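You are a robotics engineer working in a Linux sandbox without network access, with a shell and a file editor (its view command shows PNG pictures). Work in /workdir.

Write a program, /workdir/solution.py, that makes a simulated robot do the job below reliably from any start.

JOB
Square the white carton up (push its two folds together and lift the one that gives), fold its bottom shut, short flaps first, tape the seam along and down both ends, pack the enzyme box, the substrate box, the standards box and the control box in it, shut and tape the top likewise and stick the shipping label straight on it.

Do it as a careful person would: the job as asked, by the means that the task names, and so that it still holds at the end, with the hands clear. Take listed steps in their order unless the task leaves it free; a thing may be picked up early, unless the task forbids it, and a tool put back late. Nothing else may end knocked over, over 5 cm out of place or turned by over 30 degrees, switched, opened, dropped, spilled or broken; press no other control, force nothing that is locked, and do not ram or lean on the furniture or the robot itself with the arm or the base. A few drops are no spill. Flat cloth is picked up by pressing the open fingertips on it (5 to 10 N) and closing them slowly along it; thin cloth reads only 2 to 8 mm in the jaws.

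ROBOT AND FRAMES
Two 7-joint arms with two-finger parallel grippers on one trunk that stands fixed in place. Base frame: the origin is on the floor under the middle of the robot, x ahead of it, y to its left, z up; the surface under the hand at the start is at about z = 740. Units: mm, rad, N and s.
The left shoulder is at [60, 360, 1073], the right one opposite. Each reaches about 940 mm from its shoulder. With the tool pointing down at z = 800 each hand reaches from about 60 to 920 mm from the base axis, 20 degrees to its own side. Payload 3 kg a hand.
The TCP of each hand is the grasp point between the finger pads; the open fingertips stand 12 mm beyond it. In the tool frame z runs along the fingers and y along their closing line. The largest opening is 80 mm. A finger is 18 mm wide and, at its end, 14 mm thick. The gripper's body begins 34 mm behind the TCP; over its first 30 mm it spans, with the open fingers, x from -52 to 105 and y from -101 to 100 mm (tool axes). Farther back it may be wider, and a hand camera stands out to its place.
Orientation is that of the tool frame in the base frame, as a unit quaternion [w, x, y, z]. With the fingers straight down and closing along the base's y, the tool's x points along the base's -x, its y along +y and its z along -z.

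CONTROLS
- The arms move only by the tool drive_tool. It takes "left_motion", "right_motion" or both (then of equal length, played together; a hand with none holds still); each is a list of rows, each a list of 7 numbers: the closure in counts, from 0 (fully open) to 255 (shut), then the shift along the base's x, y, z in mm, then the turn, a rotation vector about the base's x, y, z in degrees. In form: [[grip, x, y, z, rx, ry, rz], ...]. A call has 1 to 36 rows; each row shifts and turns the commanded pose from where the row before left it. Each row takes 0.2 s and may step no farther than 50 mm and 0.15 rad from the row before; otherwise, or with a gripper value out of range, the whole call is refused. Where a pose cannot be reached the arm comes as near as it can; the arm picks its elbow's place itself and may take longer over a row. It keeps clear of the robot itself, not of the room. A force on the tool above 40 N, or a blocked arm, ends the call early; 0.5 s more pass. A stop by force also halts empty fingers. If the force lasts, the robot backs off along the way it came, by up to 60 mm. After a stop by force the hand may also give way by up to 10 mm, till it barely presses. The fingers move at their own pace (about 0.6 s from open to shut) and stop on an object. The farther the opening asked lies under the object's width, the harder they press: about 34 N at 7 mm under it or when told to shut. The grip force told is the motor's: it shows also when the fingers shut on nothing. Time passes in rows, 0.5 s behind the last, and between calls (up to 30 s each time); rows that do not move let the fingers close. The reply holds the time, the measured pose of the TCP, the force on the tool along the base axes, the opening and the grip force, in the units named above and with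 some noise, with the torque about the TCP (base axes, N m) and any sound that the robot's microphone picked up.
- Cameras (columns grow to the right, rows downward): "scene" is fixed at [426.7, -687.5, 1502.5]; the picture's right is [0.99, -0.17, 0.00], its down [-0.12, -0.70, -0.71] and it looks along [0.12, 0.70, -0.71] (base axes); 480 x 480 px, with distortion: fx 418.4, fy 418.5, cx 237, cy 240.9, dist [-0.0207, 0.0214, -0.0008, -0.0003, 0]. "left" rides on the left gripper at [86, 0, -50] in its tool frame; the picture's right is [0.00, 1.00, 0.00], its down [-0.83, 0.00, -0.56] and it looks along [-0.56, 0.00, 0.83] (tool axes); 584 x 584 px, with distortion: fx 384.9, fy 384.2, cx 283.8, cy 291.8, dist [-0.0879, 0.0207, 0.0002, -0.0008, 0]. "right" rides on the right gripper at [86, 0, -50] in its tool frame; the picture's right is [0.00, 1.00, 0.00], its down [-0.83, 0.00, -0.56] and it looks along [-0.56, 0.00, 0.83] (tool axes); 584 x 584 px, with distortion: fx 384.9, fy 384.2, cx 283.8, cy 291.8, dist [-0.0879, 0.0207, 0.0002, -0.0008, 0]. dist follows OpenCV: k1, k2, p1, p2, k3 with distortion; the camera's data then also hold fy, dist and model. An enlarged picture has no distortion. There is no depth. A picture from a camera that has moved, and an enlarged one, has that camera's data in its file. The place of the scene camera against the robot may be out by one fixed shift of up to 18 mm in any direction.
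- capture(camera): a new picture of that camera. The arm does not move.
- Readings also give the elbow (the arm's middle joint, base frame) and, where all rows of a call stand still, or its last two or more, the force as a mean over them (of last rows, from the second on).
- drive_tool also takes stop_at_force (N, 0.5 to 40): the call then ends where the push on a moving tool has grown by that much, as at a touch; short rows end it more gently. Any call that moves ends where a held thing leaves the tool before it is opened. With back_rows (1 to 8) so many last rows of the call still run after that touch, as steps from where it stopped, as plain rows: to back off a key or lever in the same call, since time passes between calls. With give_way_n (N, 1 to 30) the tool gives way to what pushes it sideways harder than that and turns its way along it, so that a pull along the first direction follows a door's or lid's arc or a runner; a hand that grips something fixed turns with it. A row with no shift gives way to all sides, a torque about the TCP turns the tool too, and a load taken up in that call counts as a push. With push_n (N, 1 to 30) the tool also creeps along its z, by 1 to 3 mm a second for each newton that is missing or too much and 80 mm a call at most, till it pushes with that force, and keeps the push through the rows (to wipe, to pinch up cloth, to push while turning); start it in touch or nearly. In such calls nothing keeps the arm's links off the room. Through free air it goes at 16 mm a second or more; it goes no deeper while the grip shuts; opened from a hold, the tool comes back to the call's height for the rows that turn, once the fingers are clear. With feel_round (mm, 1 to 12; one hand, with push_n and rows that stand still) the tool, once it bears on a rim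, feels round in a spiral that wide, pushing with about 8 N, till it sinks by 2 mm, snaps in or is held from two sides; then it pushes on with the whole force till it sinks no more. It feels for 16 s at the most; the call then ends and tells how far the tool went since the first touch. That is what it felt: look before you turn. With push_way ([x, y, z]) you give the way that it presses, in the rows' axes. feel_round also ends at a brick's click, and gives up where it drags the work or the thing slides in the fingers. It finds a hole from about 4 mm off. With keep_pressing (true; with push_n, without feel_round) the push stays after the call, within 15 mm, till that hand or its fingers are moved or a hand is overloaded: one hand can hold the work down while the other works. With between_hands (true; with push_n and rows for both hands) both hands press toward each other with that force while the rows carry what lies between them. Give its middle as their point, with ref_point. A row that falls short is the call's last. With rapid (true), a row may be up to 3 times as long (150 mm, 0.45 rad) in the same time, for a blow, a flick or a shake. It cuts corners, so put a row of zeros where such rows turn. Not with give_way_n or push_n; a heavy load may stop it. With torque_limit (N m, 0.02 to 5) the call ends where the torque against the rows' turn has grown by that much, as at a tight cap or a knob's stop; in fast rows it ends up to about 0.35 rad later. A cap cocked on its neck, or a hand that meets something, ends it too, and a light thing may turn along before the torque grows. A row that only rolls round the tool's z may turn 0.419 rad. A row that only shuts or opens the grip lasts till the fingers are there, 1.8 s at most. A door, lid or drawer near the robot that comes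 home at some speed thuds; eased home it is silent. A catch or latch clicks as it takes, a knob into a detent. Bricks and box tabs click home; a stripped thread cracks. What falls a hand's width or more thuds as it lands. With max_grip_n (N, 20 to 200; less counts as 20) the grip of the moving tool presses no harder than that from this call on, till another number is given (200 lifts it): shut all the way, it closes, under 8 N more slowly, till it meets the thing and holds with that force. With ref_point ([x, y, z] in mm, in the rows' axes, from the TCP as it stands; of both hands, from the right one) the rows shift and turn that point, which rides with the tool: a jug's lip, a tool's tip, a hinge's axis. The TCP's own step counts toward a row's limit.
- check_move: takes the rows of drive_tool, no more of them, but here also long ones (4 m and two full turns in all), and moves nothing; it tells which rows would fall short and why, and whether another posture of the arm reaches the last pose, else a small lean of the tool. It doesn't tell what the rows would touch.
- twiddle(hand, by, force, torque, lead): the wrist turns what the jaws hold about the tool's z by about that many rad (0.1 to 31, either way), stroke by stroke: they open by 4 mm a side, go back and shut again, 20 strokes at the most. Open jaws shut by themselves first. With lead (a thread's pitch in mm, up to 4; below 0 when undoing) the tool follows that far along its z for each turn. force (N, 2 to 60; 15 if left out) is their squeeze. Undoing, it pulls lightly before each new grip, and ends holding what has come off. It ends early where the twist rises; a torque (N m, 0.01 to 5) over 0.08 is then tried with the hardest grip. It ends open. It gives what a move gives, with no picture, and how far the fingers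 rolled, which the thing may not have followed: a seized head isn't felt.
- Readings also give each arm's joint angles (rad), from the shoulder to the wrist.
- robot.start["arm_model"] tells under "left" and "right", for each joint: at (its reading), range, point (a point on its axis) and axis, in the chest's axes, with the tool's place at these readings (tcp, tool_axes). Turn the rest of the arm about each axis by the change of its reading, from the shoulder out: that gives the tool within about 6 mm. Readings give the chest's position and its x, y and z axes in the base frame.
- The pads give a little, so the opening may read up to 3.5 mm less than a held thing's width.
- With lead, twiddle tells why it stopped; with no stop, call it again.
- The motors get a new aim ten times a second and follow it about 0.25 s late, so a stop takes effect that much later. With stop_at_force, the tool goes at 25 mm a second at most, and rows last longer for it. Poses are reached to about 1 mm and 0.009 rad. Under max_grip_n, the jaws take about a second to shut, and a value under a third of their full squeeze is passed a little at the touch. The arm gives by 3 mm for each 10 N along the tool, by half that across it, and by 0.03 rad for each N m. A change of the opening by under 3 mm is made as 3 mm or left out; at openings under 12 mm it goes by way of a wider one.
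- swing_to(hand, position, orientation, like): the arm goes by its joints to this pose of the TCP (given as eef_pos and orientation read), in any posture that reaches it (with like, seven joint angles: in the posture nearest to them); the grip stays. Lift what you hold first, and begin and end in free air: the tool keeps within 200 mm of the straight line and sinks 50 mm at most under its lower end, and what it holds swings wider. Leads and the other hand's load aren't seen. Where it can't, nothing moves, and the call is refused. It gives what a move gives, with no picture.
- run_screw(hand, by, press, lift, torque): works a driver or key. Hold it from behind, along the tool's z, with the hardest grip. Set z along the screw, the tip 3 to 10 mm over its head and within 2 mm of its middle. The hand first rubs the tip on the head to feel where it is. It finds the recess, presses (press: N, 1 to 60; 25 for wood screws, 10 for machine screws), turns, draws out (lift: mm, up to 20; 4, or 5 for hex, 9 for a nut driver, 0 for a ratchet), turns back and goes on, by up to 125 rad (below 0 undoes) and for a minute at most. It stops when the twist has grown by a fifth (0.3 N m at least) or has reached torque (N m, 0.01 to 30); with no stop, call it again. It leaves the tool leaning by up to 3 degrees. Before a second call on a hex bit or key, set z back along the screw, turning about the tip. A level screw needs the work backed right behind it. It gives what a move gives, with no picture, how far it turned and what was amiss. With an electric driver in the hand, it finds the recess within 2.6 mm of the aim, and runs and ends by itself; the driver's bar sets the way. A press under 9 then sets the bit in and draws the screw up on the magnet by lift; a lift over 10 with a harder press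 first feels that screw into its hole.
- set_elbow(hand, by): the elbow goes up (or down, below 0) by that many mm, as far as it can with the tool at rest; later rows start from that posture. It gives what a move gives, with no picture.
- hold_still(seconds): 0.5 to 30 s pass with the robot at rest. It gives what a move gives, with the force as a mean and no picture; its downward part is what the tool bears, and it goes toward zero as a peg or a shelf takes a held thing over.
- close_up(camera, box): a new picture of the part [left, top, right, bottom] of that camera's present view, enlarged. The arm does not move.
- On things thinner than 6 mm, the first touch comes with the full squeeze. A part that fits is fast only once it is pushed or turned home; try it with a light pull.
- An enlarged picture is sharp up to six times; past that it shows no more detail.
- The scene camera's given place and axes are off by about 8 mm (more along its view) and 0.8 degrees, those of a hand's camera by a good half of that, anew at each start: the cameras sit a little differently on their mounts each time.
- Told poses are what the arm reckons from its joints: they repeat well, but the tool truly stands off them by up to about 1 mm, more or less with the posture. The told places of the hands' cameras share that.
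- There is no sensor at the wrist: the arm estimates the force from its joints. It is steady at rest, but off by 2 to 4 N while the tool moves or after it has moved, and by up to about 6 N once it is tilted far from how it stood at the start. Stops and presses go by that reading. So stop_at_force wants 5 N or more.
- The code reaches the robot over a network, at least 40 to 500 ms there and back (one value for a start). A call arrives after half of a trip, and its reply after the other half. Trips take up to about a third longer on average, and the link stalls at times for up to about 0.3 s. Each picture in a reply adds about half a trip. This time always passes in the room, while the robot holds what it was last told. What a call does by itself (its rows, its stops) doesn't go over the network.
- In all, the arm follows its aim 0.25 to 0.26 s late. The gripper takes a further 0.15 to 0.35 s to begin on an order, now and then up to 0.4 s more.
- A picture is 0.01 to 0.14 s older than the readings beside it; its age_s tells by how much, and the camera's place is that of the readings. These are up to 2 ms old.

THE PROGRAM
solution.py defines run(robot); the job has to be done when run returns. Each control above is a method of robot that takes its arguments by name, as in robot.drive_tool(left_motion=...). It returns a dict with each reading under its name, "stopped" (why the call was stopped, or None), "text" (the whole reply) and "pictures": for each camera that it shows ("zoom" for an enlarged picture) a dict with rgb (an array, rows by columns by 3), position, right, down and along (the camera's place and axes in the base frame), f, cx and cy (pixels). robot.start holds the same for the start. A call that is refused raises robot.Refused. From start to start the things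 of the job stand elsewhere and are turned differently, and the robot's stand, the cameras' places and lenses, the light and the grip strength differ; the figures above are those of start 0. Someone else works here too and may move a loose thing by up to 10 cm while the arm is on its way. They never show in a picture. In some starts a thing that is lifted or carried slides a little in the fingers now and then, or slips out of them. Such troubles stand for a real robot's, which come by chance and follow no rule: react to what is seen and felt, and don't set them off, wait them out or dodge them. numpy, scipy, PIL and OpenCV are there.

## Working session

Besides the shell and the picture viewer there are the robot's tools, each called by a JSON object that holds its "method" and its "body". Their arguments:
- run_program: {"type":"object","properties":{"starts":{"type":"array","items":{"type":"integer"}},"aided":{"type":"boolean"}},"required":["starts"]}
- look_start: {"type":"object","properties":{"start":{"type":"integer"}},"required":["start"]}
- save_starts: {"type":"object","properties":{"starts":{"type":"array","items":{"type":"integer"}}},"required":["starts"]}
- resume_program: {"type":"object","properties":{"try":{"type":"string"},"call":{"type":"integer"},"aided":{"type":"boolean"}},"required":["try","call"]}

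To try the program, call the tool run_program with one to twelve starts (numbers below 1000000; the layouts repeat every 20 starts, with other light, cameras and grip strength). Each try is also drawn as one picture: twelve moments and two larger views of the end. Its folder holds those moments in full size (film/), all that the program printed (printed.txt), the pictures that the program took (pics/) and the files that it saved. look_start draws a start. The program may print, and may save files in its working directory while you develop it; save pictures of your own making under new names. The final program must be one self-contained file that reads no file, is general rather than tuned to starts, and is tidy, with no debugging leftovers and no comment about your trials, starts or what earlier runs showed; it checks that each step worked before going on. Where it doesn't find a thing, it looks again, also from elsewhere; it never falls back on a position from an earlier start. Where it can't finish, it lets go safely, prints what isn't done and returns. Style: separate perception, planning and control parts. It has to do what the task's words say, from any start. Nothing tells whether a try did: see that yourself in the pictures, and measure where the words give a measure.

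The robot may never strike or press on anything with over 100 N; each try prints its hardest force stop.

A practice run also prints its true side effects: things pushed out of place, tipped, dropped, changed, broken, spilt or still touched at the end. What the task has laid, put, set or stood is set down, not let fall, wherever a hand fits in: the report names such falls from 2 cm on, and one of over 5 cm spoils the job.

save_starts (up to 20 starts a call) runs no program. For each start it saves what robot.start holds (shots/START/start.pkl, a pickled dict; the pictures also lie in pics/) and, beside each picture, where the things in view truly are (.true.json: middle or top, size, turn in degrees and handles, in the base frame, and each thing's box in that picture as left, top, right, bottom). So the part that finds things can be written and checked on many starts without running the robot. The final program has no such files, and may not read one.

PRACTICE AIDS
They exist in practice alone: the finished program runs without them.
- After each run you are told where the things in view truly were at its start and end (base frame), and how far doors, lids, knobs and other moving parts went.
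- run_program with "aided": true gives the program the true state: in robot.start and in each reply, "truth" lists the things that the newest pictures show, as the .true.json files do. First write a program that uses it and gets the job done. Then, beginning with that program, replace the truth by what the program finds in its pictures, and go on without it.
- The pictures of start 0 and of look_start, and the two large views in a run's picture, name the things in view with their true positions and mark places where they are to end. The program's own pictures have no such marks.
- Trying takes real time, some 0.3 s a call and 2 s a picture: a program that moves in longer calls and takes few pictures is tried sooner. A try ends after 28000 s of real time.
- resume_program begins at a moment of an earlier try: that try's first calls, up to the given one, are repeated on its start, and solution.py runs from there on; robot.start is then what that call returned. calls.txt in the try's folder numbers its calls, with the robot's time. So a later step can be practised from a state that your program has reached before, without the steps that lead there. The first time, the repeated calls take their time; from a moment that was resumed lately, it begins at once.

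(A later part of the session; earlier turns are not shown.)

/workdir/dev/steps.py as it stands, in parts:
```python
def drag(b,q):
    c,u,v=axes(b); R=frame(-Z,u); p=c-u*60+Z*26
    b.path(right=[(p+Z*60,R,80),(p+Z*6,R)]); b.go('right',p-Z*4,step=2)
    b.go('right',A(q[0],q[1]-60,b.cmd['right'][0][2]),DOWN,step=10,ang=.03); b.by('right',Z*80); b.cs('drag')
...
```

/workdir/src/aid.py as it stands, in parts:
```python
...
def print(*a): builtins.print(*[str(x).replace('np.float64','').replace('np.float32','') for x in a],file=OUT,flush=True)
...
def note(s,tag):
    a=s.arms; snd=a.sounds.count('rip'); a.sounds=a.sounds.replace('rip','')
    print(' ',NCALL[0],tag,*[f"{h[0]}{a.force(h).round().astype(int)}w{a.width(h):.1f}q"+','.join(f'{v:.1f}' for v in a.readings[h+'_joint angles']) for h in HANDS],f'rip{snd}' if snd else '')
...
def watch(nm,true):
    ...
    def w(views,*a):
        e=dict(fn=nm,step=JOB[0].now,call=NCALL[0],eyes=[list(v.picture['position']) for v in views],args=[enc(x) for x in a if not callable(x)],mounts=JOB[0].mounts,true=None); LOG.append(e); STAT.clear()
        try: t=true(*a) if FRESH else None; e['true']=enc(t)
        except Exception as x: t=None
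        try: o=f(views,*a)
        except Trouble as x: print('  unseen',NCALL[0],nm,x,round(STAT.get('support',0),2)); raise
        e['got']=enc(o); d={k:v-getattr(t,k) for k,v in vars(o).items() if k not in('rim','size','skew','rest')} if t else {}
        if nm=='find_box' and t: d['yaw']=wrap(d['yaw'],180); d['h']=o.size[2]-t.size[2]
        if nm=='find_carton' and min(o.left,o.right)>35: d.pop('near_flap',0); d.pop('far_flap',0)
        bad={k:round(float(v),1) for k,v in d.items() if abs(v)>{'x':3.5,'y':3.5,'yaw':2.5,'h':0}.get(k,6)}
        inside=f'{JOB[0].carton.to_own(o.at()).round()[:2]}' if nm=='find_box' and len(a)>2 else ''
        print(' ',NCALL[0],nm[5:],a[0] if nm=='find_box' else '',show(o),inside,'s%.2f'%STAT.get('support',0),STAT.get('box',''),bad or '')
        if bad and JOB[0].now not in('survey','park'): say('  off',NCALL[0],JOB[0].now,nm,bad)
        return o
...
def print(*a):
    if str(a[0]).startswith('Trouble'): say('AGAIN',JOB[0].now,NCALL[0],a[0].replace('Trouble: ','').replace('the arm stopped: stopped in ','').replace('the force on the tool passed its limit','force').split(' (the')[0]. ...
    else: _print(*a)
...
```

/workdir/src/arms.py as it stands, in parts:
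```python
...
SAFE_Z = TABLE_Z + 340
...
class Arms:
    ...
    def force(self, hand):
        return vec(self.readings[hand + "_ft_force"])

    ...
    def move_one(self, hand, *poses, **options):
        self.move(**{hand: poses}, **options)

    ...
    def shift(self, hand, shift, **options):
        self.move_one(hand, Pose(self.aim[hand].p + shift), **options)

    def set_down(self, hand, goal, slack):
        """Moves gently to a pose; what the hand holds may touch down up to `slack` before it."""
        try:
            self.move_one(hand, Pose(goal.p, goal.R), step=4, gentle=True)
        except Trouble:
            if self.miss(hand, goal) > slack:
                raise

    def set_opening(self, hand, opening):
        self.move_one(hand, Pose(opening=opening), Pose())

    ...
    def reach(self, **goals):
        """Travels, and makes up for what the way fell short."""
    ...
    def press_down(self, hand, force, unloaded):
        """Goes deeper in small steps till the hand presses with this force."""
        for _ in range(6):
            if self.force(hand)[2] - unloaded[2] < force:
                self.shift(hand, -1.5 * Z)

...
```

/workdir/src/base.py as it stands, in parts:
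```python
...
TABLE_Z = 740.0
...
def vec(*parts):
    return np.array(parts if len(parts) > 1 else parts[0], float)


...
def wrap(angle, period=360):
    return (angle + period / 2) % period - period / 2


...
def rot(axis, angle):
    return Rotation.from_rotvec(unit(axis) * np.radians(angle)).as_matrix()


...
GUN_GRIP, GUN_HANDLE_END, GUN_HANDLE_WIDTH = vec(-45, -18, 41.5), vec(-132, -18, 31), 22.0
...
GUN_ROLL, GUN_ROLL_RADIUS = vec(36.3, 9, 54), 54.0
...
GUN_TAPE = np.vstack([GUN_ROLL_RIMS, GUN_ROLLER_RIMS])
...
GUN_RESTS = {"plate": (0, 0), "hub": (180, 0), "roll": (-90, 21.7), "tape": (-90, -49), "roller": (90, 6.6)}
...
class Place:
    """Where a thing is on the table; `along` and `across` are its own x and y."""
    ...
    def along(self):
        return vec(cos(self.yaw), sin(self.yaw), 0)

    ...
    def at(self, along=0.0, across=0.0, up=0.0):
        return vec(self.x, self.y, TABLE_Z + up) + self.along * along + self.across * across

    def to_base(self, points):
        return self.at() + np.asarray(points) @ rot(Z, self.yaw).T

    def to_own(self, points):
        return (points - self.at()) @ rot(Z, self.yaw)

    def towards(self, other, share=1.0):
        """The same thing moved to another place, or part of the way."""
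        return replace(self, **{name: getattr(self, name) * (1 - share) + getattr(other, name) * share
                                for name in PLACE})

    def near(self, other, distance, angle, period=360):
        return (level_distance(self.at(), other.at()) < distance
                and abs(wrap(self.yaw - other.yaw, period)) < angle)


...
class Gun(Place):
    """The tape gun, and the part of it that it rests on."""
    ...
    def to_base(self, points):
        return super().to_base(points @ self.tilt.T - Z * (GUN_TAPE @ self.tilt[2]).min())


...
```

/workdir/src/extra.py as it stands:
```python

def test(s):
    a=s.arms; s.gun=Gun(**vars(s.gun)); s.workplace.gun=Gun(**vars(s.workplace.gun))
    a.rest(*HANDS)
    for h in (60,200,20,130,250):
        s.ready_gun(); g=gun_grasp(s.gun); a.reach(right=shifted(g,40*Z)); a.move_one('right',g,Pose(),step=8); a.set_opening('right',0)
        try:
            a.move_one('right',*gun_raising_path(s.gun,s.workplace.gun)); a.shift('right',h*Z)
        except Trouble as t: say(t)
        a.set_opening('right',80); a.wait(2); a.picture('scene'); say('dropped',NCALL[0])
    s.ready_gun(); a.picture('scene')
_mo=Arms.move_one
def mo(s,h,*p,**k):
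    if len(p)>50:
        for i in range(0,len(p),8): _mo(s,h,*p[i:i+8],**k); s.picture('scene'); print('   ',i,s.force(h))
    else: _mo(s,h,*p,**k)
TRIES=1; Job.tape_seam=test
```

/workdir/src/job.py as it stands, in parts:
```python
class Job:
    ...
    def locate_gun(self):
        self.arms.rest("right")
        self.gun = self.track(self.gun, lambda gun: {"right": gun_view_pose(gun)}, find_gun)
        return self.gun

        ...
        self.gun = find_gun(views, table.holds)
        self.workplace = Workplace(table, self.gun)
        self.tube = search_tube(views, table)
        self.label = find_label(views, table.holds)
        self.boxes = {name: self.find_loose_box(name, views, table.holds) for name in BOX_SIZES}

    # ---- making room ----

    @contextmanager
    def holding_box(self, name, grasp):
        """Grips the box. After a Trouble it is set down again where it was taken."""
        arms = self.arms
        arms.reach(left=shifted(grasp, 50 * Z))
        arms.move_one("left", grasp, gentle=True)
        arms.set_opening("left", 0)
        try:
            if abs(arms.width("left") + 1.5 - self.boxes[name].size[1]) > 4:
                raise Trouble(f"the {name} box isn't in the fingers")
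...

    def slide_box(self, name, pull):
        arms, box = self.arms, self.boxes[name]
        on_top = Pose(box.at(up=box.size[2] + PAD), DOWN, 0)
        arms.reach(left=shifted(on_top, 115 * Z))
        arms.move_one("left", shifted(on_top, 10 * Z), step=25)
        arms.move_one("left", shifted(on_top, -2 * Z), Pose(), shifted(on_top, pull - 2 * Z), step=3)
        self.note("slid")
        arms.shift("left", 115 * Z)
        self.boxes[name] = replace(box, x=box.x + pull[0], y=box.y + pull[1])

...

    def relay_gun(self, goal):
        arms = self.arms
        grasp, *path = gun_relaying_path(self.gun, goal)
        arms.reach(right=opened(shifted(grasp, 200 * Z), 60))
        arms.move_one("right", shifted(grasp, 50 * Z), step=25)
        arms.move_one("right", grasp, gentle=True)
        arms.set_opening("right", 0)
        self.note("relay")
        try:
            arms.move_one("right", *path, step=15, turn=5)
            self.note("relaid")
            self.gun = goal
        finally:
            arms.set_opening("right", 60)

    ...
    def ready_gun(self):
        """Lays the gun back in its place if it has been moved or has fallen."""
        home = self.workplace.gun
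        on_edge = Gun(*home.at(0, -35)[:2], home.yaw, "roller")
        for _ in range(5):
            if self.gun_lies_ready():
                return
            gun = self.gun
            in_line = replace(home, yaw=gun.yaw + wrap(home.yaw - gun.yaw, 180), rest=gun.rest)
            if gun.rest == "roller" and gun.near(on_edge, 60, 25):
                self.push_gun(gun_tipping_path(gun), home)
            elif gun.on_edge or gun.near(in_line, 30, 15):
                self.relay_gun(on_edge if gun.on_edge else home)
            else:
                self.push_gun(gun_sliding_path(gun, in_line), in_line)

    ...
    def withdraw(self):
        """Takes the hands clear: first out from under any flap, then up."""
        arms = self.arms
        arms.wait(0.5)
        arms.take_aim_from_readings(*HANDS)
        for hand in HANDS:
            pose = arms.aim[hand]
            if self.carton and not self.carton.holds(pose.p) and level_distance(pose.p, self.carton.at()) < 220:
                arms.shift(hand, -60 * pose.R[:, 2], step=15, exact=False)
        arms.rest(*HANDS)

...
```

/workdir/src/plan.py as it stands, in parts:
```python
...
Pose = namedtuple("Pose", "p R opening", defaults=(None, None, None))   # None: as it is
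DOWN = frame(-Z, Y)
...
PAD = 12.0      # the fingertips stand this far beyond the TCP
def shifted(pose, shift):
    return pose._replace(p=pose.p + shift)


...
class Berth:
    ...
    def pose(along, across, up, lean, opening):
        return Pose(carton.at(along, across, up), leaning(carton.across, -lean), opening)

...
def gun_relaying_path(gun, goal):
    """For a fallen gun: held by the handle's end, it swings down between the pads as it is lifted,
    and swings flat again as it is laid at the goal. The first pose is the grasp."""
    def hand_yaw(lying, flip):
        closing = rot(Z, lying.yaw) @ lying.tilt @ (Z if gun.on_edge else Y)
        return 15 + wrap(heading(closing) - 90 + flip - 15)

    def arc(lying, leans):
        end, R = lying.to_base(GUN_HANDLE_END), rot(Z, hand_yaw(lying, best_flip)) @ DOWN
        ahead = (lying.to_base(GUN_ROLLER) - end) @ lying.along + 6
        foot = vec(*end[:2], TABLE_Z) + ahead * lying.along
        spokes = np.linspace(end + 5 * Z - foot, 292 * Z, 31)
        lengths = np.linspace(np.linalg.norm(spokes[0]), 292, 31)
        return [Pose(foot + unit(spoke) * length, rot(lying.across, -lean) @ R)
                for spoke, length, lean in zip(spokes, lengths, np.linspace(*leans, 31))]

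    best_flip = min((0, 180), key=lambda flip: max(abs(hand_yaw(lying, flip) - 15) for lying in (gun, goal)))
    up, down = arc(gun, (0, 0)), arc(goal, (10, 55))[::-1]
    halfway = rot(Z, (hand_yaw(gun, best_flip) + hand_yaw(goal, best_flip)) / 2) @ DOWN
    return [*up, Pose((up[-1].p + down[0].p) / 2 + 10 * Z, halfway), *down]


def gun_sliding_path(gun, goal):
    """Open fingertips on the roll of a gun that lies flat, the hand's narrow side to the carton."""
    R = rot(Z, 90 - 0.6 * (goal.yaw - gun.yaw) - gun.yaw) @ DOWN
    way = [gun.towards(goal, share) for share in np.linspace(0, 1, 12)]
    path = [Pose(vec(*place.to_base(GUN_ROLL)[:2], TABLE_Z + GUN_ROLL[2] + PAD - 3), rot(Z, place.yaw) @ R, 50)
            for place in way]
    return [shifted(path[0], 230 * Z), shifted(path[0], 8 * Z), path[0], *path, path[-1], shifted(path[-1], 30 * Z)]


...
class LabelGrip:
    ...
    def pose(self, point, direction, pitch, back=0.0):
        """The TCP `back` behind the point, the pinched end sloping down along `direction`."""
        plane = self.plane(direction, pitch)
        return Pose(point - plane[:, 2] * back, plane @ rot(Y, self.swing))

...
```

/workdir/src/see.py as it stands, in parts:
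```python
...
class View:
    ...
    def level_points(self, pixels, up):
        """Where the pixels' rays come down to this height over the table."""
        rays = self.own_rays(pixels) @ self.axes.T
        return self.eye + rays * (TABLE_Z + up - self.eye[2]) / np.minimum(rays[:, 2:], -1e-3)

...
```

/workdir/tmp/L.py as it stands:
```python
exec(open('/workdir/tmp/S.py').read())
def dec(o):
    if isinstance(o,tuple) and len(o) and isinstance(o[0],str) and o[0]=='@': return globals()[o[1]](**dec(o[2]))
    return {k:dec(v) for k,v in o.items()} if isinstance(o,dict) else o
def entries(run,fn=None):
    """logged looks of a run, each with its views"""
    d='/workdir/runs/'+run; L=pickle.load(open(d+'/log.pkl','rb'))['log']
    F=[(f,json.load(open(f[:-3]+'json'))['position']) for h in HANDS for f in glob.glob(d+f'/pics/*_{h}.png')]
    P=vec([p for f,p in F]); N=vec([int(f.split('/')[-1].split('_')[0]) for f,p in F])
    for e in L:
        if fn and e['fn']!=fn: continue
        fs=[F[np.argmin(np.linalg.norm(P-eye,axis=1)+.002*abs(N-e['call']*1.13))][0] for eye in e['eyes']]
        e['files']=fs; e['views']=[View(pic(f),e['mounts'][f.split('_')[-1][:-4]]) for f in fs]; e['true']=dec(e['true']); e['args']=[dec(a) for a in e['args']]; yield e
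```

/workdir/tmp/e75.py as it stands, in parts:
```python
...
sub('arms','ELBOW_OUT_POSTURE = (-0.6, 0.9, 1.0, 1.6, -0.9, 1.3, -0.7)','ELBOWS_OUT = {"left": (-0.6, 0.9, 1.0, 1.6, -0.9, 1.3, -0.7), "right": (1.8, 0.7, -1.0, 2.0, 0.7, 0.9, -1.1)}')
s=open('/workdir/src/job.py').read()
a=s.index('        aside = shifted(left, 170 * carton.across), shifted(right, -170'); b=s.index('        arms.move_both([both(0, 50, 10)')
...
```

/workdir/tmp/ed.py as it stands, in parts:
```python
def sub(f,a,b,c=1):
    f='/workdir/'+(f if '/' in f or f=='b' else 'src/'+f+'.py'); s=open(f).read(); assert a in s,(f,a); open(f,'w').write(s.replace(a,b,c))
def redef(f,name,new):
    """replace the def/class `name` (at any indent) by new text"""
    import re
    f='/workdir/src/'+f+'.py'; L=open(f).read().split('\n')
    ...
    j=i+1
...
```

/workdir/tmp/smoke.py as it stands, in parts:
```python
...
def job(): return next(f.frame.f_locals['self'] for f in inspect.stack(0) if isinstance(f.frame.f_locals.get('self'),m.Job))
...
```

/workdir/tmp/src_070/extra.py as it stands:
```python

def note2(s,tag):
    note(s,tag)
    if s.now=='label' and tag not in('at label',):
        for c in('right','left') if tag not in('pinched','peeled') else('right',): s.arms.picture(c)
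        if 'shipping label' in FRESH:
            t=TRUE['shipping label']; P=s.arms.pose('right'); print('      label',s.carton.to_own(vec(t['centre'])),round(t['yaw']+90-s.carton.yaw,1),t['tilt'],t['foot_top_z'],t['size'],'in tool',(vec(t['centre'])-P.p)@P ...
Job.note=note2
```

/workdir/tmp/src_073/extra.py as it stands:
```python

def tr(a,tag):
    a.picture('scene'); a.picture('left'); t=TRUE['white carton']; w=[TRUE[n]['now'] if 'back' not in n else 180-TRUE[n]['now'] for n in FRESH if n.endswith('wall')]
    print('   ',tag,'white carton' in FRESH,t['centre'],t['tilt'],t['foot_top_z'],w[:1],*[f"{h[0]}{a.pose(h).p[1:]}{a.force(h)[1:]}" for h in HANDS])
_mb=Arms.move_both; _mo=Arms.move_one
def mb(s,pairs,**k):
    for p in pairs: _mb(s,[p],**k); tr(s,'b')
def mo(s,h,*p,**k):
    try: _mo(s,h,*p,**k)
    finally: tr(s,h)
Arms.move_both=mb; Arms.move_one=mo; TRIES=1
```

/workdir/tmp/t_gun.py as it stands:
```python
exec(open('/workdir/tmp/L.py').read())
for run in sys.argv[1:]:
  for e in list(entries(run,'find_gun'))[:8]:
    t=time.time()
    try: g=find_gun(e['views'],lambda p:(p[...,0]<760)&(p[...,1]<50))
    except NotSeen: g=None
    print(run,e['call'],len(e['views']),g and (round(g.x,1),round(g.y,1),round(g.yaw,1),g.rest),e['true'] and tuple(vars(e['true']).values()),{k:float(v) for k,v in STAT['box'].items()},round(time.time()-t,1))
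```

{"method": "resume_program", "body": {"try": "074_start21", "call": 169, "aided": true}}

```text
start 21: the program ran to its end; ended at 523 s after 31 calls; force stops 1, the hardest at 40 N; side effects: tape gun is still touched; picture: runs/078_start21/film.png
truly, at the start (base frame, mm): white carton middle [468.0, 221.0, 742.0], turned -98.0 degrees; enzyme box middle [671.0, 436.0, 758.0], turned 124.0 degrees; white carton inside top [424.0, 227.0, 828.0], turned -98.0 degrees; substrate box middle [463.0, 581.0, 759.0], turned 0.0 degrees; standards box middle [654.0, 558.0, 757.0], turned 118.0 degrees; control box middle [480.0, 407.0, 756.0], turned 175.0 degrees; shipping label middle [565.0, -347.0, 815.0], turned -78.0 degrees; white carton back wall middle [445.0, 52.0, 752.0], turned to 178.0 degrees (shut 90.0, open 0.0); white carton back top flap middle [538.0, 39.0, 752.0], turned to 0.0 degrees (shut 90.0, open 0.0); white carton back bottom flap middle [352.0, 65.0, 752.0], turned to 0.0 degrees (shut 90.0, open 0.0); white carton front top flap middle [561.0, 208.0, 742.0], turned to 0.0 degrees (shut 90.0, open 0.0); white carton left wall middle [473.0, 255.0, 749.0], turned to 2.0 degrees (shut 90.0, open 0.0); white carton left top flap middle [562.0, 243.0, 749.0], turned to 0.0 degrees (shut 90.0, open 0.0); blue tape gun middle [486.0, -157.0, 769.0], turned -5.0 degrees; white carton front bottom flap middle [375.0, 233.0, 742.0], turned to 0.0 degrees (shut 90.0, open 0.0); white carton left bottom flap middle [383.0, 268.0, 749.0], turned to 0.0 degrees (shut 90.0, open 0.0)
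truly, at the end (base frame, mm): white carton middle [461.0, 163.0, 876.0], turned -180.0 degrees; enzyme box middle [548.0, 646.0, 758.0], turned 100.0 degrees; substrate box middle [463.0, 648.0, 759.0], turned 100.0 degrees; standards box middle [633.0, 647.0, 757.0], turned 99.0 degrees; control box middle [381.0, 649.0, 756.0], turned -80.0 degrees; shipping label middle [565.0, -347.0, 815.0], turned -78.0 degrees; blue tape gun middle [262.0, -207.0, 738.0], turned -178.0 degrees; white carton back top flap middle [455.0, -10.0, 783.0], turned to 1.2 degrees (shut 90.0, open 0.0); white carton back wall middle [455.0, -11.0, 876.0], turned to 92.2 degrees (shut 90.0, open 0.0); label feeder middle [590.0, -341.0, 777.0], turned -78.0 degrees; white carton back bottom flap middle [455.0, 23.0, 953.0], turned to 52.6 degrees (shut 90.0, open 0.0); white carton right top flap middle [336.0, 76.0, 787.0], turned to 0.0 degrees (shut 90.0, open 0.0); white carton right wall middle [336.0, 75.0, 876.0], turned to 87.8 degrees (shut 90.0, open 0.0); white carton right bottom flap middle [379.0, 74.0, 923.0], turned to 90.6 degrees (shut 90.0, open 0.0); white carton front bottom flap middle [461.0, 128.0, 953.0], turned to 52.6 degrees (shut 90.0, open 0.0); white carton left bottom flap middle [537.0, 78.0, 923.0], turned to 90.5 degrees (shut 90.0, open 0.0)
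truly, parts that move: white carton back wall turns from 90 (shut) to 0 (open) degrees: 178 at the start, 92.2 to 178 on the way, 92.2 at the end; white carton back top flap turns from 90 (shut) to 0 (open) degrees: 0 at the start, 0 to 1.2 on the way, 1.2 at the end; white carton back bottom flap turns from 90 (shut) to 0 (open) degrees: 0 at the start, 0 to 52.6 on the way, 52.6 at the end; white carton front top flap turns from 90 (shut) to 0 (open) degrees: 0 at the start, 0 to 0.6 on the way, 0.6 at the end; white carton left wall turns from 90 (shut) to 0 (open) degrees: 2 at the start, 2 to 87.8 on the way, 87.8 at the end; white carton left top flap turns from 90 (shut) to 0 (open) degrees: 0 at the start, 0 to 0 on the way, -0 at the end; white carton front bottom flap turns from 90 (shut) to 0 (open) degrees: 0 at the start, 0 to 52.6 on the way, 52.6 at the end; white carton left bottom flap turns from 90 (shut) to 0 (open) degrees: 0 at the start, 0 to 90.5 on the way, 90.5 at the end
dropped 184
  off 189 tape1 find_gun {'y': 30.3, 'yaw': -359.7}
  off 191 tape1 find_gun {'y': 30.0}
AGAIN tape1 199 row 32 (right hand): force at 40 N
FAILED tape1
```

```bash
cd /workdir; ./p 078_start21 | cut -c1-200; R=078_start21 ./v 5 340
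```

```text
tape1 170 422.1
  176 gun  484.8 -156.5 -4.9 plate  s0.00 {'plate': (0.85)} 
dropped 184
  swing 187 right [-2.3, 0.6, 2.3, 2.4, -0.5, 1.2, 0.2]
  189 gun  435.0 -119.7 -182.7 roll  s0.00 {'plate': (0.24), 'hub': (0.44), 'roll': (0.84), 'tape': (0.38), 'roller': (0.71)} {'y': 30.3, 'yaw': -359.7}
  off 189 tape1 find_gun {'y': 30.3, 'yaw': -359.7}
  191 gun  435.0 -120.0 177.4 roll  s0.00 {'plate': (0.25), 'hub': (0.41), 'roll': (0.87), 'tape': (0.45), 'roller': (0.69)} {'y': 30.0}
  off 191 tape1 find_gun {'y': 30.0}
  195 relay l[0 0 0]w80.0q0.6,-0.5,-0.7,2.4,-0.4,1.1,0.1 r[1 0 0]w34.0q0.2,0.6,0.2,2.2,-0.2,0.4,0.6 
  STOP 198 stopped in row 32 (right hand): the force on the tool passed its limit at 40 N (the readin [ 479.  433. 1079.] [ 370. -213.  815.]
AGAIN tape1 199 row 32 (right hand): force at 40 N
  199  l[1 1 1]w80.0q0.6,-0.5,-0.7,2.4,-0.4,1.1,0.1 r[1 0 0]w60.0q-1.0,-0.7,2.0,2.8,1.8,0.3,-0.6 
FAILED tape1
```

View /workdir/tmp/m1.jpg

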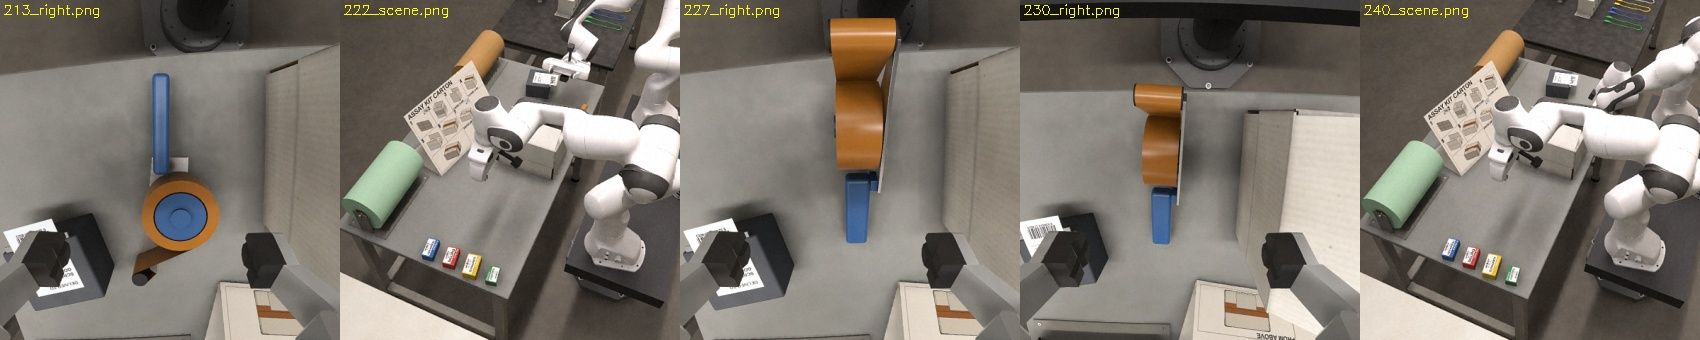

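```bash
cd /workdir && cat > tmp/e78.py <<'EOF'
import sys; sys.path.insert(0,'/workdir/tmp')
from ed import *
sub('plan','zip(spokes, lengths, np.linspace(*leans, 31))','zip(spokes, lengths, np.interp(range(31), (0, 15), leans))')
sub('plan','(10, 55)','(10, 50)')
redef('plan','gun_tipping_path','''
def gun_tipping_path(gun, goal):
    """For a gun on edge, which the pads can't swing flat: it is stood beside the goal and tilted
    till it will come down on its plate."""
    pitch = GUN_RESTS["tape"][1]
    foot = (GUN_ROLL + GUN_ROLL_RADIUS * rot(Z, pitch) @ Y) * (1, 1, 0)
    pivot, beside = goal.to_base(foot), Gun(0, 0, goal.yaw + pitch, "tape")
    beside.x, beside.y, _ = pivot - beside.to_base(foot)
    path = gun_relaying_path(gun, beside)
    tilts = [rot(beside.along, angle) for angle in range(0, 50, 5)]
    return path + [Pose(pivot + tilt @ (path[-1].p - pivot), tilt @ path[-1].R) for tilt in tilts]
''')
s=open('/workdir/src/job.py').read()
a=s.index('    def relay_gun'); b=s.index('    @contextmanager\n    def holding_gun')
open('/workdir/src/job.py','w').write(s[:a]+'''    def relay_gun(self):
        arms, gun, home = self.arms, self.gun, self.workplace.gun
        grasp, *path = (gun_tipping_path if gun.on_edge else gun_relaying_path)(gun, home)
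        arms.reach(right=Pose(vec(*grasp.p[:2], SAFE_Z), grasp.R, 70))
        arms.move_one("right", grasp, gentle=True)
        arms.set_opening("right", 0)
        self.note("relay")
        try:
            arms.move_one("right", *path, step=15, turn=5)
            self.note("relaid")
            self.gun = home
        finally:
            arms.set_opening("right", 70)
            arms.back_off("right")

    def slide_gun(self, goal):
        path = gun_sliding_path(self.gun, goal)
        self.arms.reach(right=path[0])
        self.arms.move_one("right", *path, step=12, turn=4)
        self.gun = goal

    def gun_lies_ready(self):
        return self.locate_gun().rest == "plate" and self.gun.near(self.workplace.gun, 45, 25)

    def ready_gun(self):
        """Lays the gun back in its place if it has been moved or has fallen."""
        home = self.workplace.gun
        for _ in range(4):
            if self.gun_lies_ready():
                return
            gun = self.gun
            in_line = replace(home, yaw=gun.yaw + wrap(home.yaw - gun.yaw, 180), rest=gun.rest)
            if gun.on_edge or gun.near(in_line, 30, 15):
                self.relay_gun()
            else:
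                self.slide_gun(in_line)

'''+s[b:])
sub('job','arms.shift(hand, -60 * pose.R[:, 2], step=15, exact=False)','arms.back_off(hand)')
sub('arms','    def set_down(','''    def back_off(self, hand):
        self.shift(hand, -60 * self.aim[hand].R[:, 2], step=15, exact=False)

    def set_down(''')
sub('aid',"        if nm=='find_box' and t:","        if nm=='find_gun' and t: d=dict(zip('xy',o.to_base(29*Z)-t.at()),yaw=wrap(d['yaw']))\n        if nm=='find_box' and t:")
EOF
python3 tmp/e78.py && ./b && python3 tmp/smoke.py 2>&1 | tail -3; cat > tmp/t_rel.py <<'EOF'
exec(open('/workdir/tmp/S.py').read())
P=gun_tipping_path(Gun(435,-120,177,'roll'),Gun(485,-156,-5))
for p in P[::6]+P[-1:]: print(p.p.round(),p.R[:,2].round(2),p.R[:,1].round(2))
b=Gun(0,0,-54,'tape'); print((rot(b.along,90)@rot(Z,b.yaw)@b.tilt).round(2))
EOF
python3 tmp/t_rel.py; ./b from 074_start21 tape1 upto flip extra
```

```text
smoke ok 513
[ 563. -158.  762.] [ 0.  0. -1.] [0.05 1.   0.  ]
[ 555. -157.  832.] [ 0.  0. -1.] [0.05 1.   0.  ]
[ 515. -155.  915.] [ 0.  0. -1.] [0.05 1.   0.  ]
[ 445. -152.  982.] [ 0.  0. -1.] [0.05 1.   0.  ]
[ 373. -148. 1017.] [ 0.  0. -1.] [0.05 1.   0.  ]
[ 315. -145. 1032.] [ 0.  0. -1.] [0.05 1.   0.  ]
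[ 644. -174. 1031.] [ 0.45 -0.62 -0.64] [-0.81 -0.59  0.  ]
[ 617. -136. 1022.] [ 0.45 -0.62 -0.64] [-0.81 -0.59  0.  ]
[ 590.  -99. 1006.] [ 0.43 -0.59 -0.68] [-0.81 -0.59 -0.  ]
[565. -65. 982.] [ 0.31 -0.42 -0.85] [-0.81 -0.59 -0.  ]
[544. -36. 954.] [ 0.16 -0.21 -0.96] [-0.81 -0.59  0.  ]
[494. -59. 945.] [ 0.31  0.01 -0.95] [-0.78 -0.57 -0.26]
[ 414. -117.  906.] [ 0.67  0.27 -0.7 ] [-0.57 -0.42 -0.71]
[ 414. -117.  906.] [ 0.67  0.27 -0.7 ] [-0.57 -0.42 -0.71]
[[ 1.    0.09  0.  ]
 [-0.09  1.   -0.  ]
 [-0.    0.    1.  ]]
resume 074_start21 169
```

```bash
cd /workdir && cat > tmp/e78b.py <<'EOF'
import sys; sys.path.insert(0,'/workdir/tmp')
from ed import *
redef('plan','gun_tipping_path','''
def gun_tipping_path(gun, goal):
    """For a gun on edge, which can't swing flat between the pads: it is stood on its tape at the
    goal and tilted till it will come down on its plate."""
    standing = Gun(*goal.at(10, -12)[:2], goal.yaw, "tape")
    path = gun_relaying_path(gun, standing)
    last, axes = path[-1], rot(Z, standing.yaw) @ standing.tilt
    for angle in range(0, 50, 5):
        turn = rot(Z, -angle) @ rot(standing.along, angle)
        height = 6 - ((GUN_TAPE - GUN_HANDLE_END) @ (turn @ axes)[2]).min()
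        path.append(Pose(vec(*last.p[:2], TABLE_Z + height), turn @ last.R))
    return path
''')
EOF
python3 tmp/e78b.py && ./b && python3 tmp/smoke.py 2>&1 | tail -3; python3 tmp/t_rel.py | sed -n 7,14p; ./b from 074_start21 tape1 upto flip extra
```

```text
smoke ok 513
[ 604. -147. 1031.] [ 0.76 -0.07 -0.64] [-0.09 -1.   -0.  ]
[ 558. -143. 1022.] [ 0.76 -0.07 -0.64] [-0.09 -1.   -0.  ]
[ 512. -139. 1006.] [ 0.73 -0.06 -0.68] [-0.09 -1.   -0.  ]
[ 470. -136.  982.] [ 0.52 -0.05 -0.85] [-0.09 -1.   -0.  ]
[ 434. -132.  954.] [ 0.26 -0.02 -0.96] [-0.09 -1.   -0.  ]
[ 424. -132.  945.] [ 0.25  0.18 -0.95] [-0.33 -0.91 -0.26]
[ 424. -132.  907.] [ 0.65  0.31 -0.7 ] [-0.54 -0.45 -0.71]
[ 424. -132.  907.] [ 0.65  0.31 -0.7 ] [-0.54 -0.45 -0.71]
resume 074_start21 169
```

{"method": "resume_program", "body": {"try": "074_start21", "call": 169, "aided": true}}

```text
start 21: the program ran to its end; ended at 596 s after 53 calls; force stops 1, the hardest at 40 N; side effects: none; picture: runs/079_start21/film.png
truly, at the start (base frame, mm): white carton middle [468.0, 221.0, 742.0], turned -98.0 degrees; enzyme box middle [671.0, 436.0, 758.0], turned 124.0 degrees; white carton inside top [424.0, 227.0, 828.0], turned -98.0 degrees; substrate box middle [463.0, 581.0, 759.0], turned 0.0 degrees; standards box middle [654.0, 558.0, 757.0], turned 118.0 degrees; control box middle [480.0, 407.0, 756.0], turned 175.0 degrees; shipping label middle [565.0, -347.0, 815.0], turned -78.0 degrees; white carton back wall middle [445.0, 52.0, 752.0], turned to 178.0 degrees (shut 90.0, open 0.0); white carton back top flap middle [538.0, 39.0, 752.0], turned to 0.0 degrees (shut 90.0, open 0.0); white carton back bottom flap middle [352.0, 65.0, 752.0], turned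 to 0.0 degrees (shut 90.0, open 0.0); white carton front top flap middle [561.0, 208.0, 742.0], turned to 0.0 degrees (shut 90.0, open 0.0); white carton left wall middle [473.0, 255.0, 749.0], turned to 2.0 degrees (shut 90.0, open 0.0); white carton left top flap middle [562.0, 243.0, 749.0], turned to 0.0 degrees (shut 90.0, open 0.0); blue tape gun middle [486.0, -157.0, 769.0], turned -5.0 degrees; white carton front bottom flap middle [375.0, 233.0, 742.0], turned to 0.0 degrees (shut 90.0, open 0.0); white carton left bottom flap middle [383.0, 268.0, 749.0], turned to 0.0 degrees (shut 90.0, open 0.0)
truly, at the end (base frame, mm): white carton middle [581.0, 241.0, 876.0], turned -130.0 degrees; enzyme box middle [548.0, 646.0, 758.0], turned 100.0 degrees; white carton inside top [648.0, 185.0, 921.0], turned -130.0 degrees; substrate box middle [463.0, 648.0, 759.0], turned 100.0 degrees; standards box middle [633.0, 647.0, 757.0], turned 99.0 degrees; control box middle [381.0, 649.0, 756.0], turned -80.0 degrees; shipping label middle [565.0, -347.0, 815.0], turned -78.0 degrees; blue tape gun middle [461.0, -27.0, 769.0], turned -155.0 degrees; white carton right top flap middle [568.0, 89.0, 787.0], turned to 0.0 degrees (shut 90.0, open 0.0); white carton right wall middle [568.0, 89.0, 876.0], turned to 87.8 degrees (shut 90.0, open 0.0); white carton right bottom flap middle [597.0, 121.0, 923.0], turned to 90.5 degrees (shut 90.0, open 0.0); white carton front bottom flap middle [607.0, 219.0, 953.0], turned to 52.5 degrees (shut 90.0, open 0.0); white carton left bottom flap middle [695.0, 245.0, 923.0], turned to 90.5 degrees (shut 90.0, open 0.0); white carton front top flap middle [581.0, 240.0, 783.0], turned to 0.6 degrees (shut 90.0, open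 0.0); label feeder middle [590.0, -341.0, 777.0], turned -78.0 degrees; white carton back wall middle [710.0, 125.0, 876.0], turned to 92.2 degrees (shut 90.0, open 0.0)
truly, parts that move: white carton back wall turns from 90 (shut) to 0 (open) degrees: 178 at the start, 92.2 to 178 on the way, 92.2 at the end; white carton back top flap turns from 90 (shut) to 0 (open) degrees: 0 at the start, 0 to 1.3 on the way, 1.3 at the end; white carton back bottom flap turns from 90 (shut) to 0 (open) degrees: 0 at the start, 0 to 52.6 on the way, 52.5 at the end; white carton front top flap turns from 90 (shut) to 0 (open) degrees: 0 at the start, 0 to 0.6 on the way, 0.6 at the end; white carton left wall turns from 90 (shut) to 0 (open) degrees: 2 at the start, 2 to 87.8 on the way, 87.8 at the end; white carton left top flap turns from 90 (shut) to 0 (open) degrees: 0 at the start, 0 to 1.4 on the way, 1.4 at the end; white carton front bottom flap turns from 90 (shut) to 0 (open) degrees: 0 at the start, 0 to 52.6 on the way, 52.5 at the end; white carton left bottom flap turns from 90 (shut) to 0 (open) degrees: 0 at the start, 0 to 90.5 on the way, 90.5 at the end
dropped 184
dropped 212
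AGAIN tape1 221 row 22 (right hand): force at 40 N
FAILED tape1
```

```bash
cd /workdir; ./p 079_start21 | cut -c1-200; R=079_start21 ./v 5 300
```

```text
tape1 170 422.1
  176 gun  484.7 -156.6 -4.9 plate  s0.00 {'plate': (0.85)} 
  heard 182 thud
dropped 184
  swing 187 right [-2.3, 0.6, 2.3, 2.4, -0.5, 1.2, 0.2]
  189 gun  426.9 -129.0 174.8 roll  s0.00 {'plate': (0.24), 'hub': (0.44), 'roll': (0.84), 'tape': (0.38), 'roller': (0.68)} 
  191 gun  426.9 -128.3 174.3 roll  s0.00 {'plate': (0.23), 'hub': (0.38), 'roll': (0.87), 'tape': (0.46), 'roller': (0.69)} 
  194 relay l[0 0 3]w80.0q0.6,-0.5,-0.7,2.4,-0.4,1.1,0.1 r[ 0  2 -1]w34.0q0.3,0.5,0.1,2.3,-0.1,0.3,-2.6 
  198 relaid l[ 0 -1  2]w80.0q0.6,-0.5,-0.7,2.4,-0.4,1.1,0.1 r[ 1 -2 -3]w33.8q-0.7,-0.8,1.6,2.7,2.4,0.5,-0.2 
  204 gun  507.0 -147.2 -6.4 plate  s0.00 {'plate': (0.86)} 
  heard 210 thud
dropped 212
  swing 215 right [-1.2, -0.6, 0.9, 2.4, 0.5, 1.2, -0.6]
  217 gun  460.3 -26.6 -154.9 plate  s0.00 {'plate': (0.76)} 
  219 gun  460.2 -26.9 -155.0 plate  s0.00 {'plate': (0.86)} 
  STOP 221 stopped in row 22 (right hand): the force on the tool passed its limit at 40 N (the readin [ 480.  433. 1079.] [432. -51. 806.]
AGAIN tape1 221 row 22 (right hand): force at 40 N
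  221  l[3 3 3]w80.0q0.6,-0.5,-0.7,2.4,-0.4,1.1,0.1 r[-1  1  0]w50.0q0.4,0.4,0.3,2.4,-0.3,0.4,-1.0 
FAILED tape1
```

View /workdir/tmp/m1.jpg

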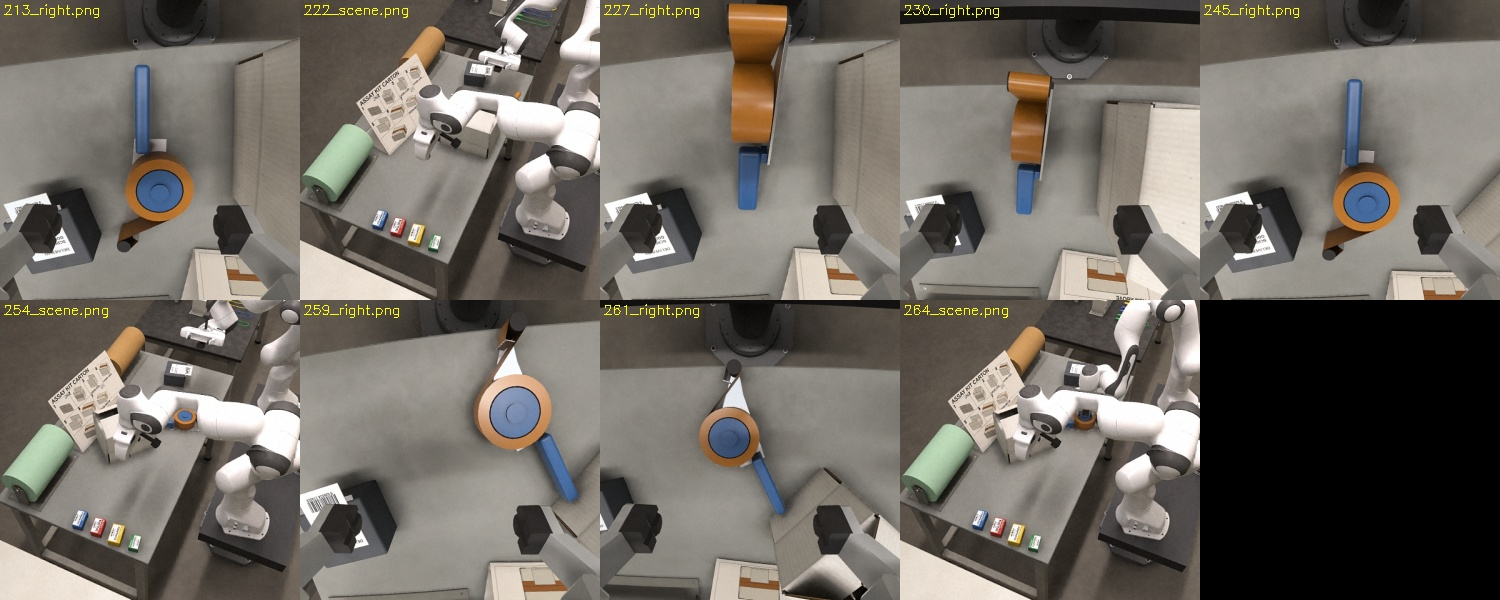

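```bash
cd /workdir && cat > tmp/e79.py <<'EOF'
import sys; sys.path.insert(0,'/workdir/tmp')
from ed import *
sub('plan','''    up, down = arc(gun, (0, 0)), arc(goal, (10, 50))[::-1]
    halfway = rot(Z, (hand_yaw(gun, best_flip) + hand_yaw(goal, best_flip)) / 2) @ DOWN
    return [*up, Pose((up[-1].p + down[0].p) / 2 + 10 * Z, halfway), *down]
''','''    up, down = arc(gun, (0, 0)), arc(goal, (10, 50))[::-1]
    plumb = rot(gun.across, 28) @ up[-1].R      # the pads' friction would keep the gun aslant
    twists = np.linspace(0, hand_yaw(goal, best_flip) - hand_yaw(gun, best_flip), 5)
    return [*up, *(Pose(goal.at(0, -20, 300), rot(Z, twist) @ plumb) for twist in twists), *down]
''')
redef('plan','gun_sliding_path','''
def gun_sliding_path(gun, goal):
    """Open fingertips on the roll of a gun that lies flat, the hand's narrow side to the carton."""
    R = rot(Z, 90 - 0.6 * (goal.yaw - gun.yaw) - gun.yaw) @ DOWN
    return [Pose(vec(*place.to_base(GUN_ROLL)[:2], TABLE_Z + GUN_ROLL[2] + PAD), rot(Z, place.yaw) @ R, 50)
            for place in (gun.towards(goal, share) for share in np.linspace(0, 1, 12))]
''')
sub('arms','    def back_off(','''    def drag(self, hand, path, clearance):
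        """Comes down from `clearance` over the first pose, presses on what lies there and slides it along."""
        self.reach(**{hand: shifted(path[0], clearance * Z)})
        self.move_one(hand, shifted(path[0], 5 * Z), step=20)
        self.press_down(hand, 6, self.force(hand))
        depth = self.aim[hand].p - path[0].p
        self.move_one(hand, *(shifted(pose, depth) for pose in path), step=5, turn=3)
        self.shift(hand, clearance * Z)

    def back_off(''')
redef('job','slide_gun','#X'); sub('job','#X\n\n','')
sub('job','''                self.slide_gun(in_line)
''','''                self.arms.drag("right", gun_sliding_path(gun, in_line), 230)
                self.gun = in_line
''')
redef('job','slide_box','''
    def slide_box(self, name, pull):
        box = self.boxes[name]
        on_top = Pose(box.at(up=box.size[2] + PAD), DOWN, 0)
        self.arms.drag("left", [on_top, shifted(on_top, pull)], 115)
        self.boxes[name] = replace(box, x=box.x + pull[0], y=box.y + pull[1])
''')
sub('arms','for _ in range(6):','for _ in range(8):')
EOF
python3 tmp/e79.py && ./b && python3 tmp/smoke.py 2>&1 | tail -3; sed -i "s/s.ready_gun(); g=/s.ready_gun(); s.locate_carton(); a.rest(*HANDS); g=/" src/extra.py; ./b from 074_start21 tape1 upto flip extra
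```

```text
smoke ok 523
resume 074_start21 169
```

{"method": "resume_program", "body": {"try": "074_start21", "call": 169, "aided": true}}

```text
start 21: the program ran to its end; ended at 524 s after 46 calls; force stops 0; side effects: none; picture: runs/080_start21/film.png
truly, at the start (base frame, mm): white carton middle [468.0, 221.0, 742.0], turned -98.0 degrees; enzyme box middle [671.0, 436.0, 758.0], turned 124.0 degrees; white carton inside top [424.0, 227.0, 828.0], turned -98.0 degrees; substrate box middle [463.0, 581.0, 759.0], turned 0.0 degrees; standards box middle [654.0, 558.0, 757.0], turned 118.0 degrees; control box middle [480.0, 407.0, 756.0], turned 175.0 degrees; shipping label middle [565.0, -347.0, 815.0], turned -78.0 degrees; white carton back wall middle [445.0, 52.0, 752.0], turned to 178.0 degrees (shut 90.0, open 0.0); white carton back top flap middle [538.0, 39.0, 752.0], turned to 0.0 degrees (shut 90.0, open 0.0); white carton back bottom flap middle [352.0, 65.0, 752.0], turned to 0.0 degrees (shut 90.0, open 0.0); white carton front top flap middle [561.0, 208.0, 742.0], turned to 0.0 degrees (shut 90.0, open 0.0); white carton left wall middle [473.0, 255.0, 749.0], turned to 2.0 degrees (shut 90.0, open 0.0); white carton left top flap middle [562.0, 243.0, 749.0], turned to 0.0 degrees (shut 90.0, open 0.0); blue tape gun middle [486.0, -157.0, 769.0], turned -5.0 degrees; white carton front bottom flap middle [375.0, 233.0, 742.0], turned to 0.0 degrees (shut 90.0, open 0.0); white carton left bottom flap middle [383.0, 268.0, 749.0], turned to 0.0 degrees (shut 90.0, open 0.0)
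truly, at the end (base frame, mm): white carton middle [461.0, 163.0, 876.0], turned -180.0 degrees; enzyme box middle [548.0, 646.0, 758.0], turned 100.0 degrees; substrate box middle [463.0, 648.0, 759.0], turned 100.0 degrees; standards box middle [633.0, 647.0, 757.0], turned 99.0 degrees; control box middle [381.0, 649.0, 756.0], turned -80.0 degrees; shipping label middle [565.0, -347.0, 815.0], turned -78.0 degrees; white carton front bottom flap middle [461.0, 128.0, 953.0], turned to 52.6 degrees (shut 90.0, open 0.0); label feeder middle [590.0, -341.0, 777.0], turned -78.0 degrees; blue tape gun middle [406.0, -237.0, 767.0], turned 176.0 degrees; white carton left bottom flap middle [537.0, 78.0, 923.0], turned to 90.5 degrees (shut 90.0, open 0.0); white carton front top flap middle [461.0, 162.0, 783.0], turned to 0.6 degrees (shut 90.0, open 0.0); white carton right bottom flap middle [379.0, 74.0, 923.0], turned to 90.6 degrees (shut 90.0, open 0.0); white carton left wall middle [580.0, 76.0, 876.0], turned to 87.8 degrees (shut 90.0, open 0.0); white carton back bottom flap middle [455.0, 23.0, 953.0], turned to 52.6 degrees (shut 90.0, open 0.0); white carton right wall middle [336.0, 75.0, 876.0], turned to 87.8 degrees (shut 90.0, open 0.0)
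truly, parts that move: white carton back wall turns from 90 (shut) to 0 (open) degrees: 178 at the start, 92.2 to 178 on the way, 92.2 at the end; white carton back top flap turns from 90 (shut) to 0 (open) degrees: 0 at the start, 0 to 1.2 on the way, 1.2 at the end; white carton back bottom flap turns from 90 (shut) to 0 (open) degrees: 0 at the start, 0 to 52.6 on the way, 52.6 at the end; white carton front top flap turns from 90 (shut) to 0 (open) degrees: 0 at the start, 0 to 0.6 on the way, 0.6 at the end; white carton left wall turns from 90 (shut) to 0 (open) degrees: 2 at the start, 2 to 87.8 on the way, 87.8 at the end; white carton left top flap turns from 90 (shut) to 0 (open) degrees: 0 at the start, 0 to 0 on the way, -0 at the end; white carton front bottom flap turns from 90 (shut) to 0 (open) degrees: 0 at the start, 0 to 52.6 on the way, 52.6 at the end; white carton left bottom flap turns from 90 (shut) to 0 (open) degrees: 0 at the start, 0 to 90.5 on the way, 90.5 at the end
dropped 191
AGAIN tape1 214 the tape gun isn't to be seen.
FAILED tape1
```

```bash
cd /workdir && python3 tmp/t_gun.py 080_start21; R=080_start21 F=right N=6 ./v 3 400
```

```text
080_start21 176 1 (484.8, -156.7, -4.9, 'plate') (486.0, -157.0, -5.0, 'plate') {'plate': 0.85} 1.6
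080_start21 195 1 None (406.0, -237.0, 176.0, 'plate') {'plate': 0.22, 'hub': 0.31, 'roll': 0.27, 'tape': 0.03, 'roller': 0.24} 9.1
080_start21 214 10 None (406.0, -237.0, 176.0, 'plate') {'plate': 0.26, 'hub': 0.4, 'roll': 0.22, 'tape': 0.07, 'roller': 0.26} 15.0
```

View /workdir/tmp/m1.jpg

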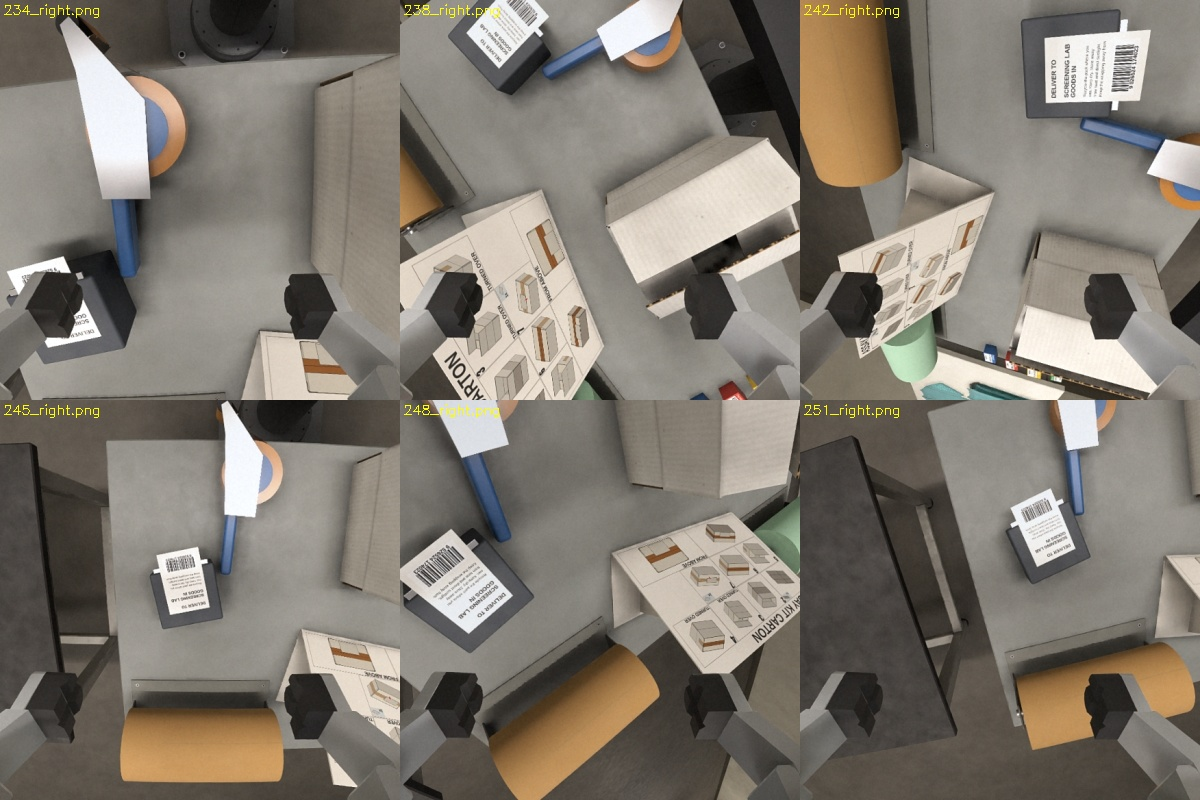

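```bash
cd /workdir && cat > tmp/t_pl.py <<'EOF'
exec(open('/workdir/tmp/L.py').read())
e=list(entries('080_start21','find_gun'))[1]; v=e['views'][0]
px=vec([(103,198),(150,198),(145,101),(72,20),(61,24),(80,110)])*584/400
print(Place(406,-237,176).to_own(v.level_points(px,55))*(1,-1,1))
EOF
python3 tmp/t_pl.py
```

```text
[[-37.81 -30.74  55.  ]
 [-38.41  22.33  55.  ]
 [ 64.51  22.25  55.  ]
 [144.35 -46.98  55.  ]
 [141.25 -58.51  55.  ]
 [ 57.49 -46.66  55.  ]]
```

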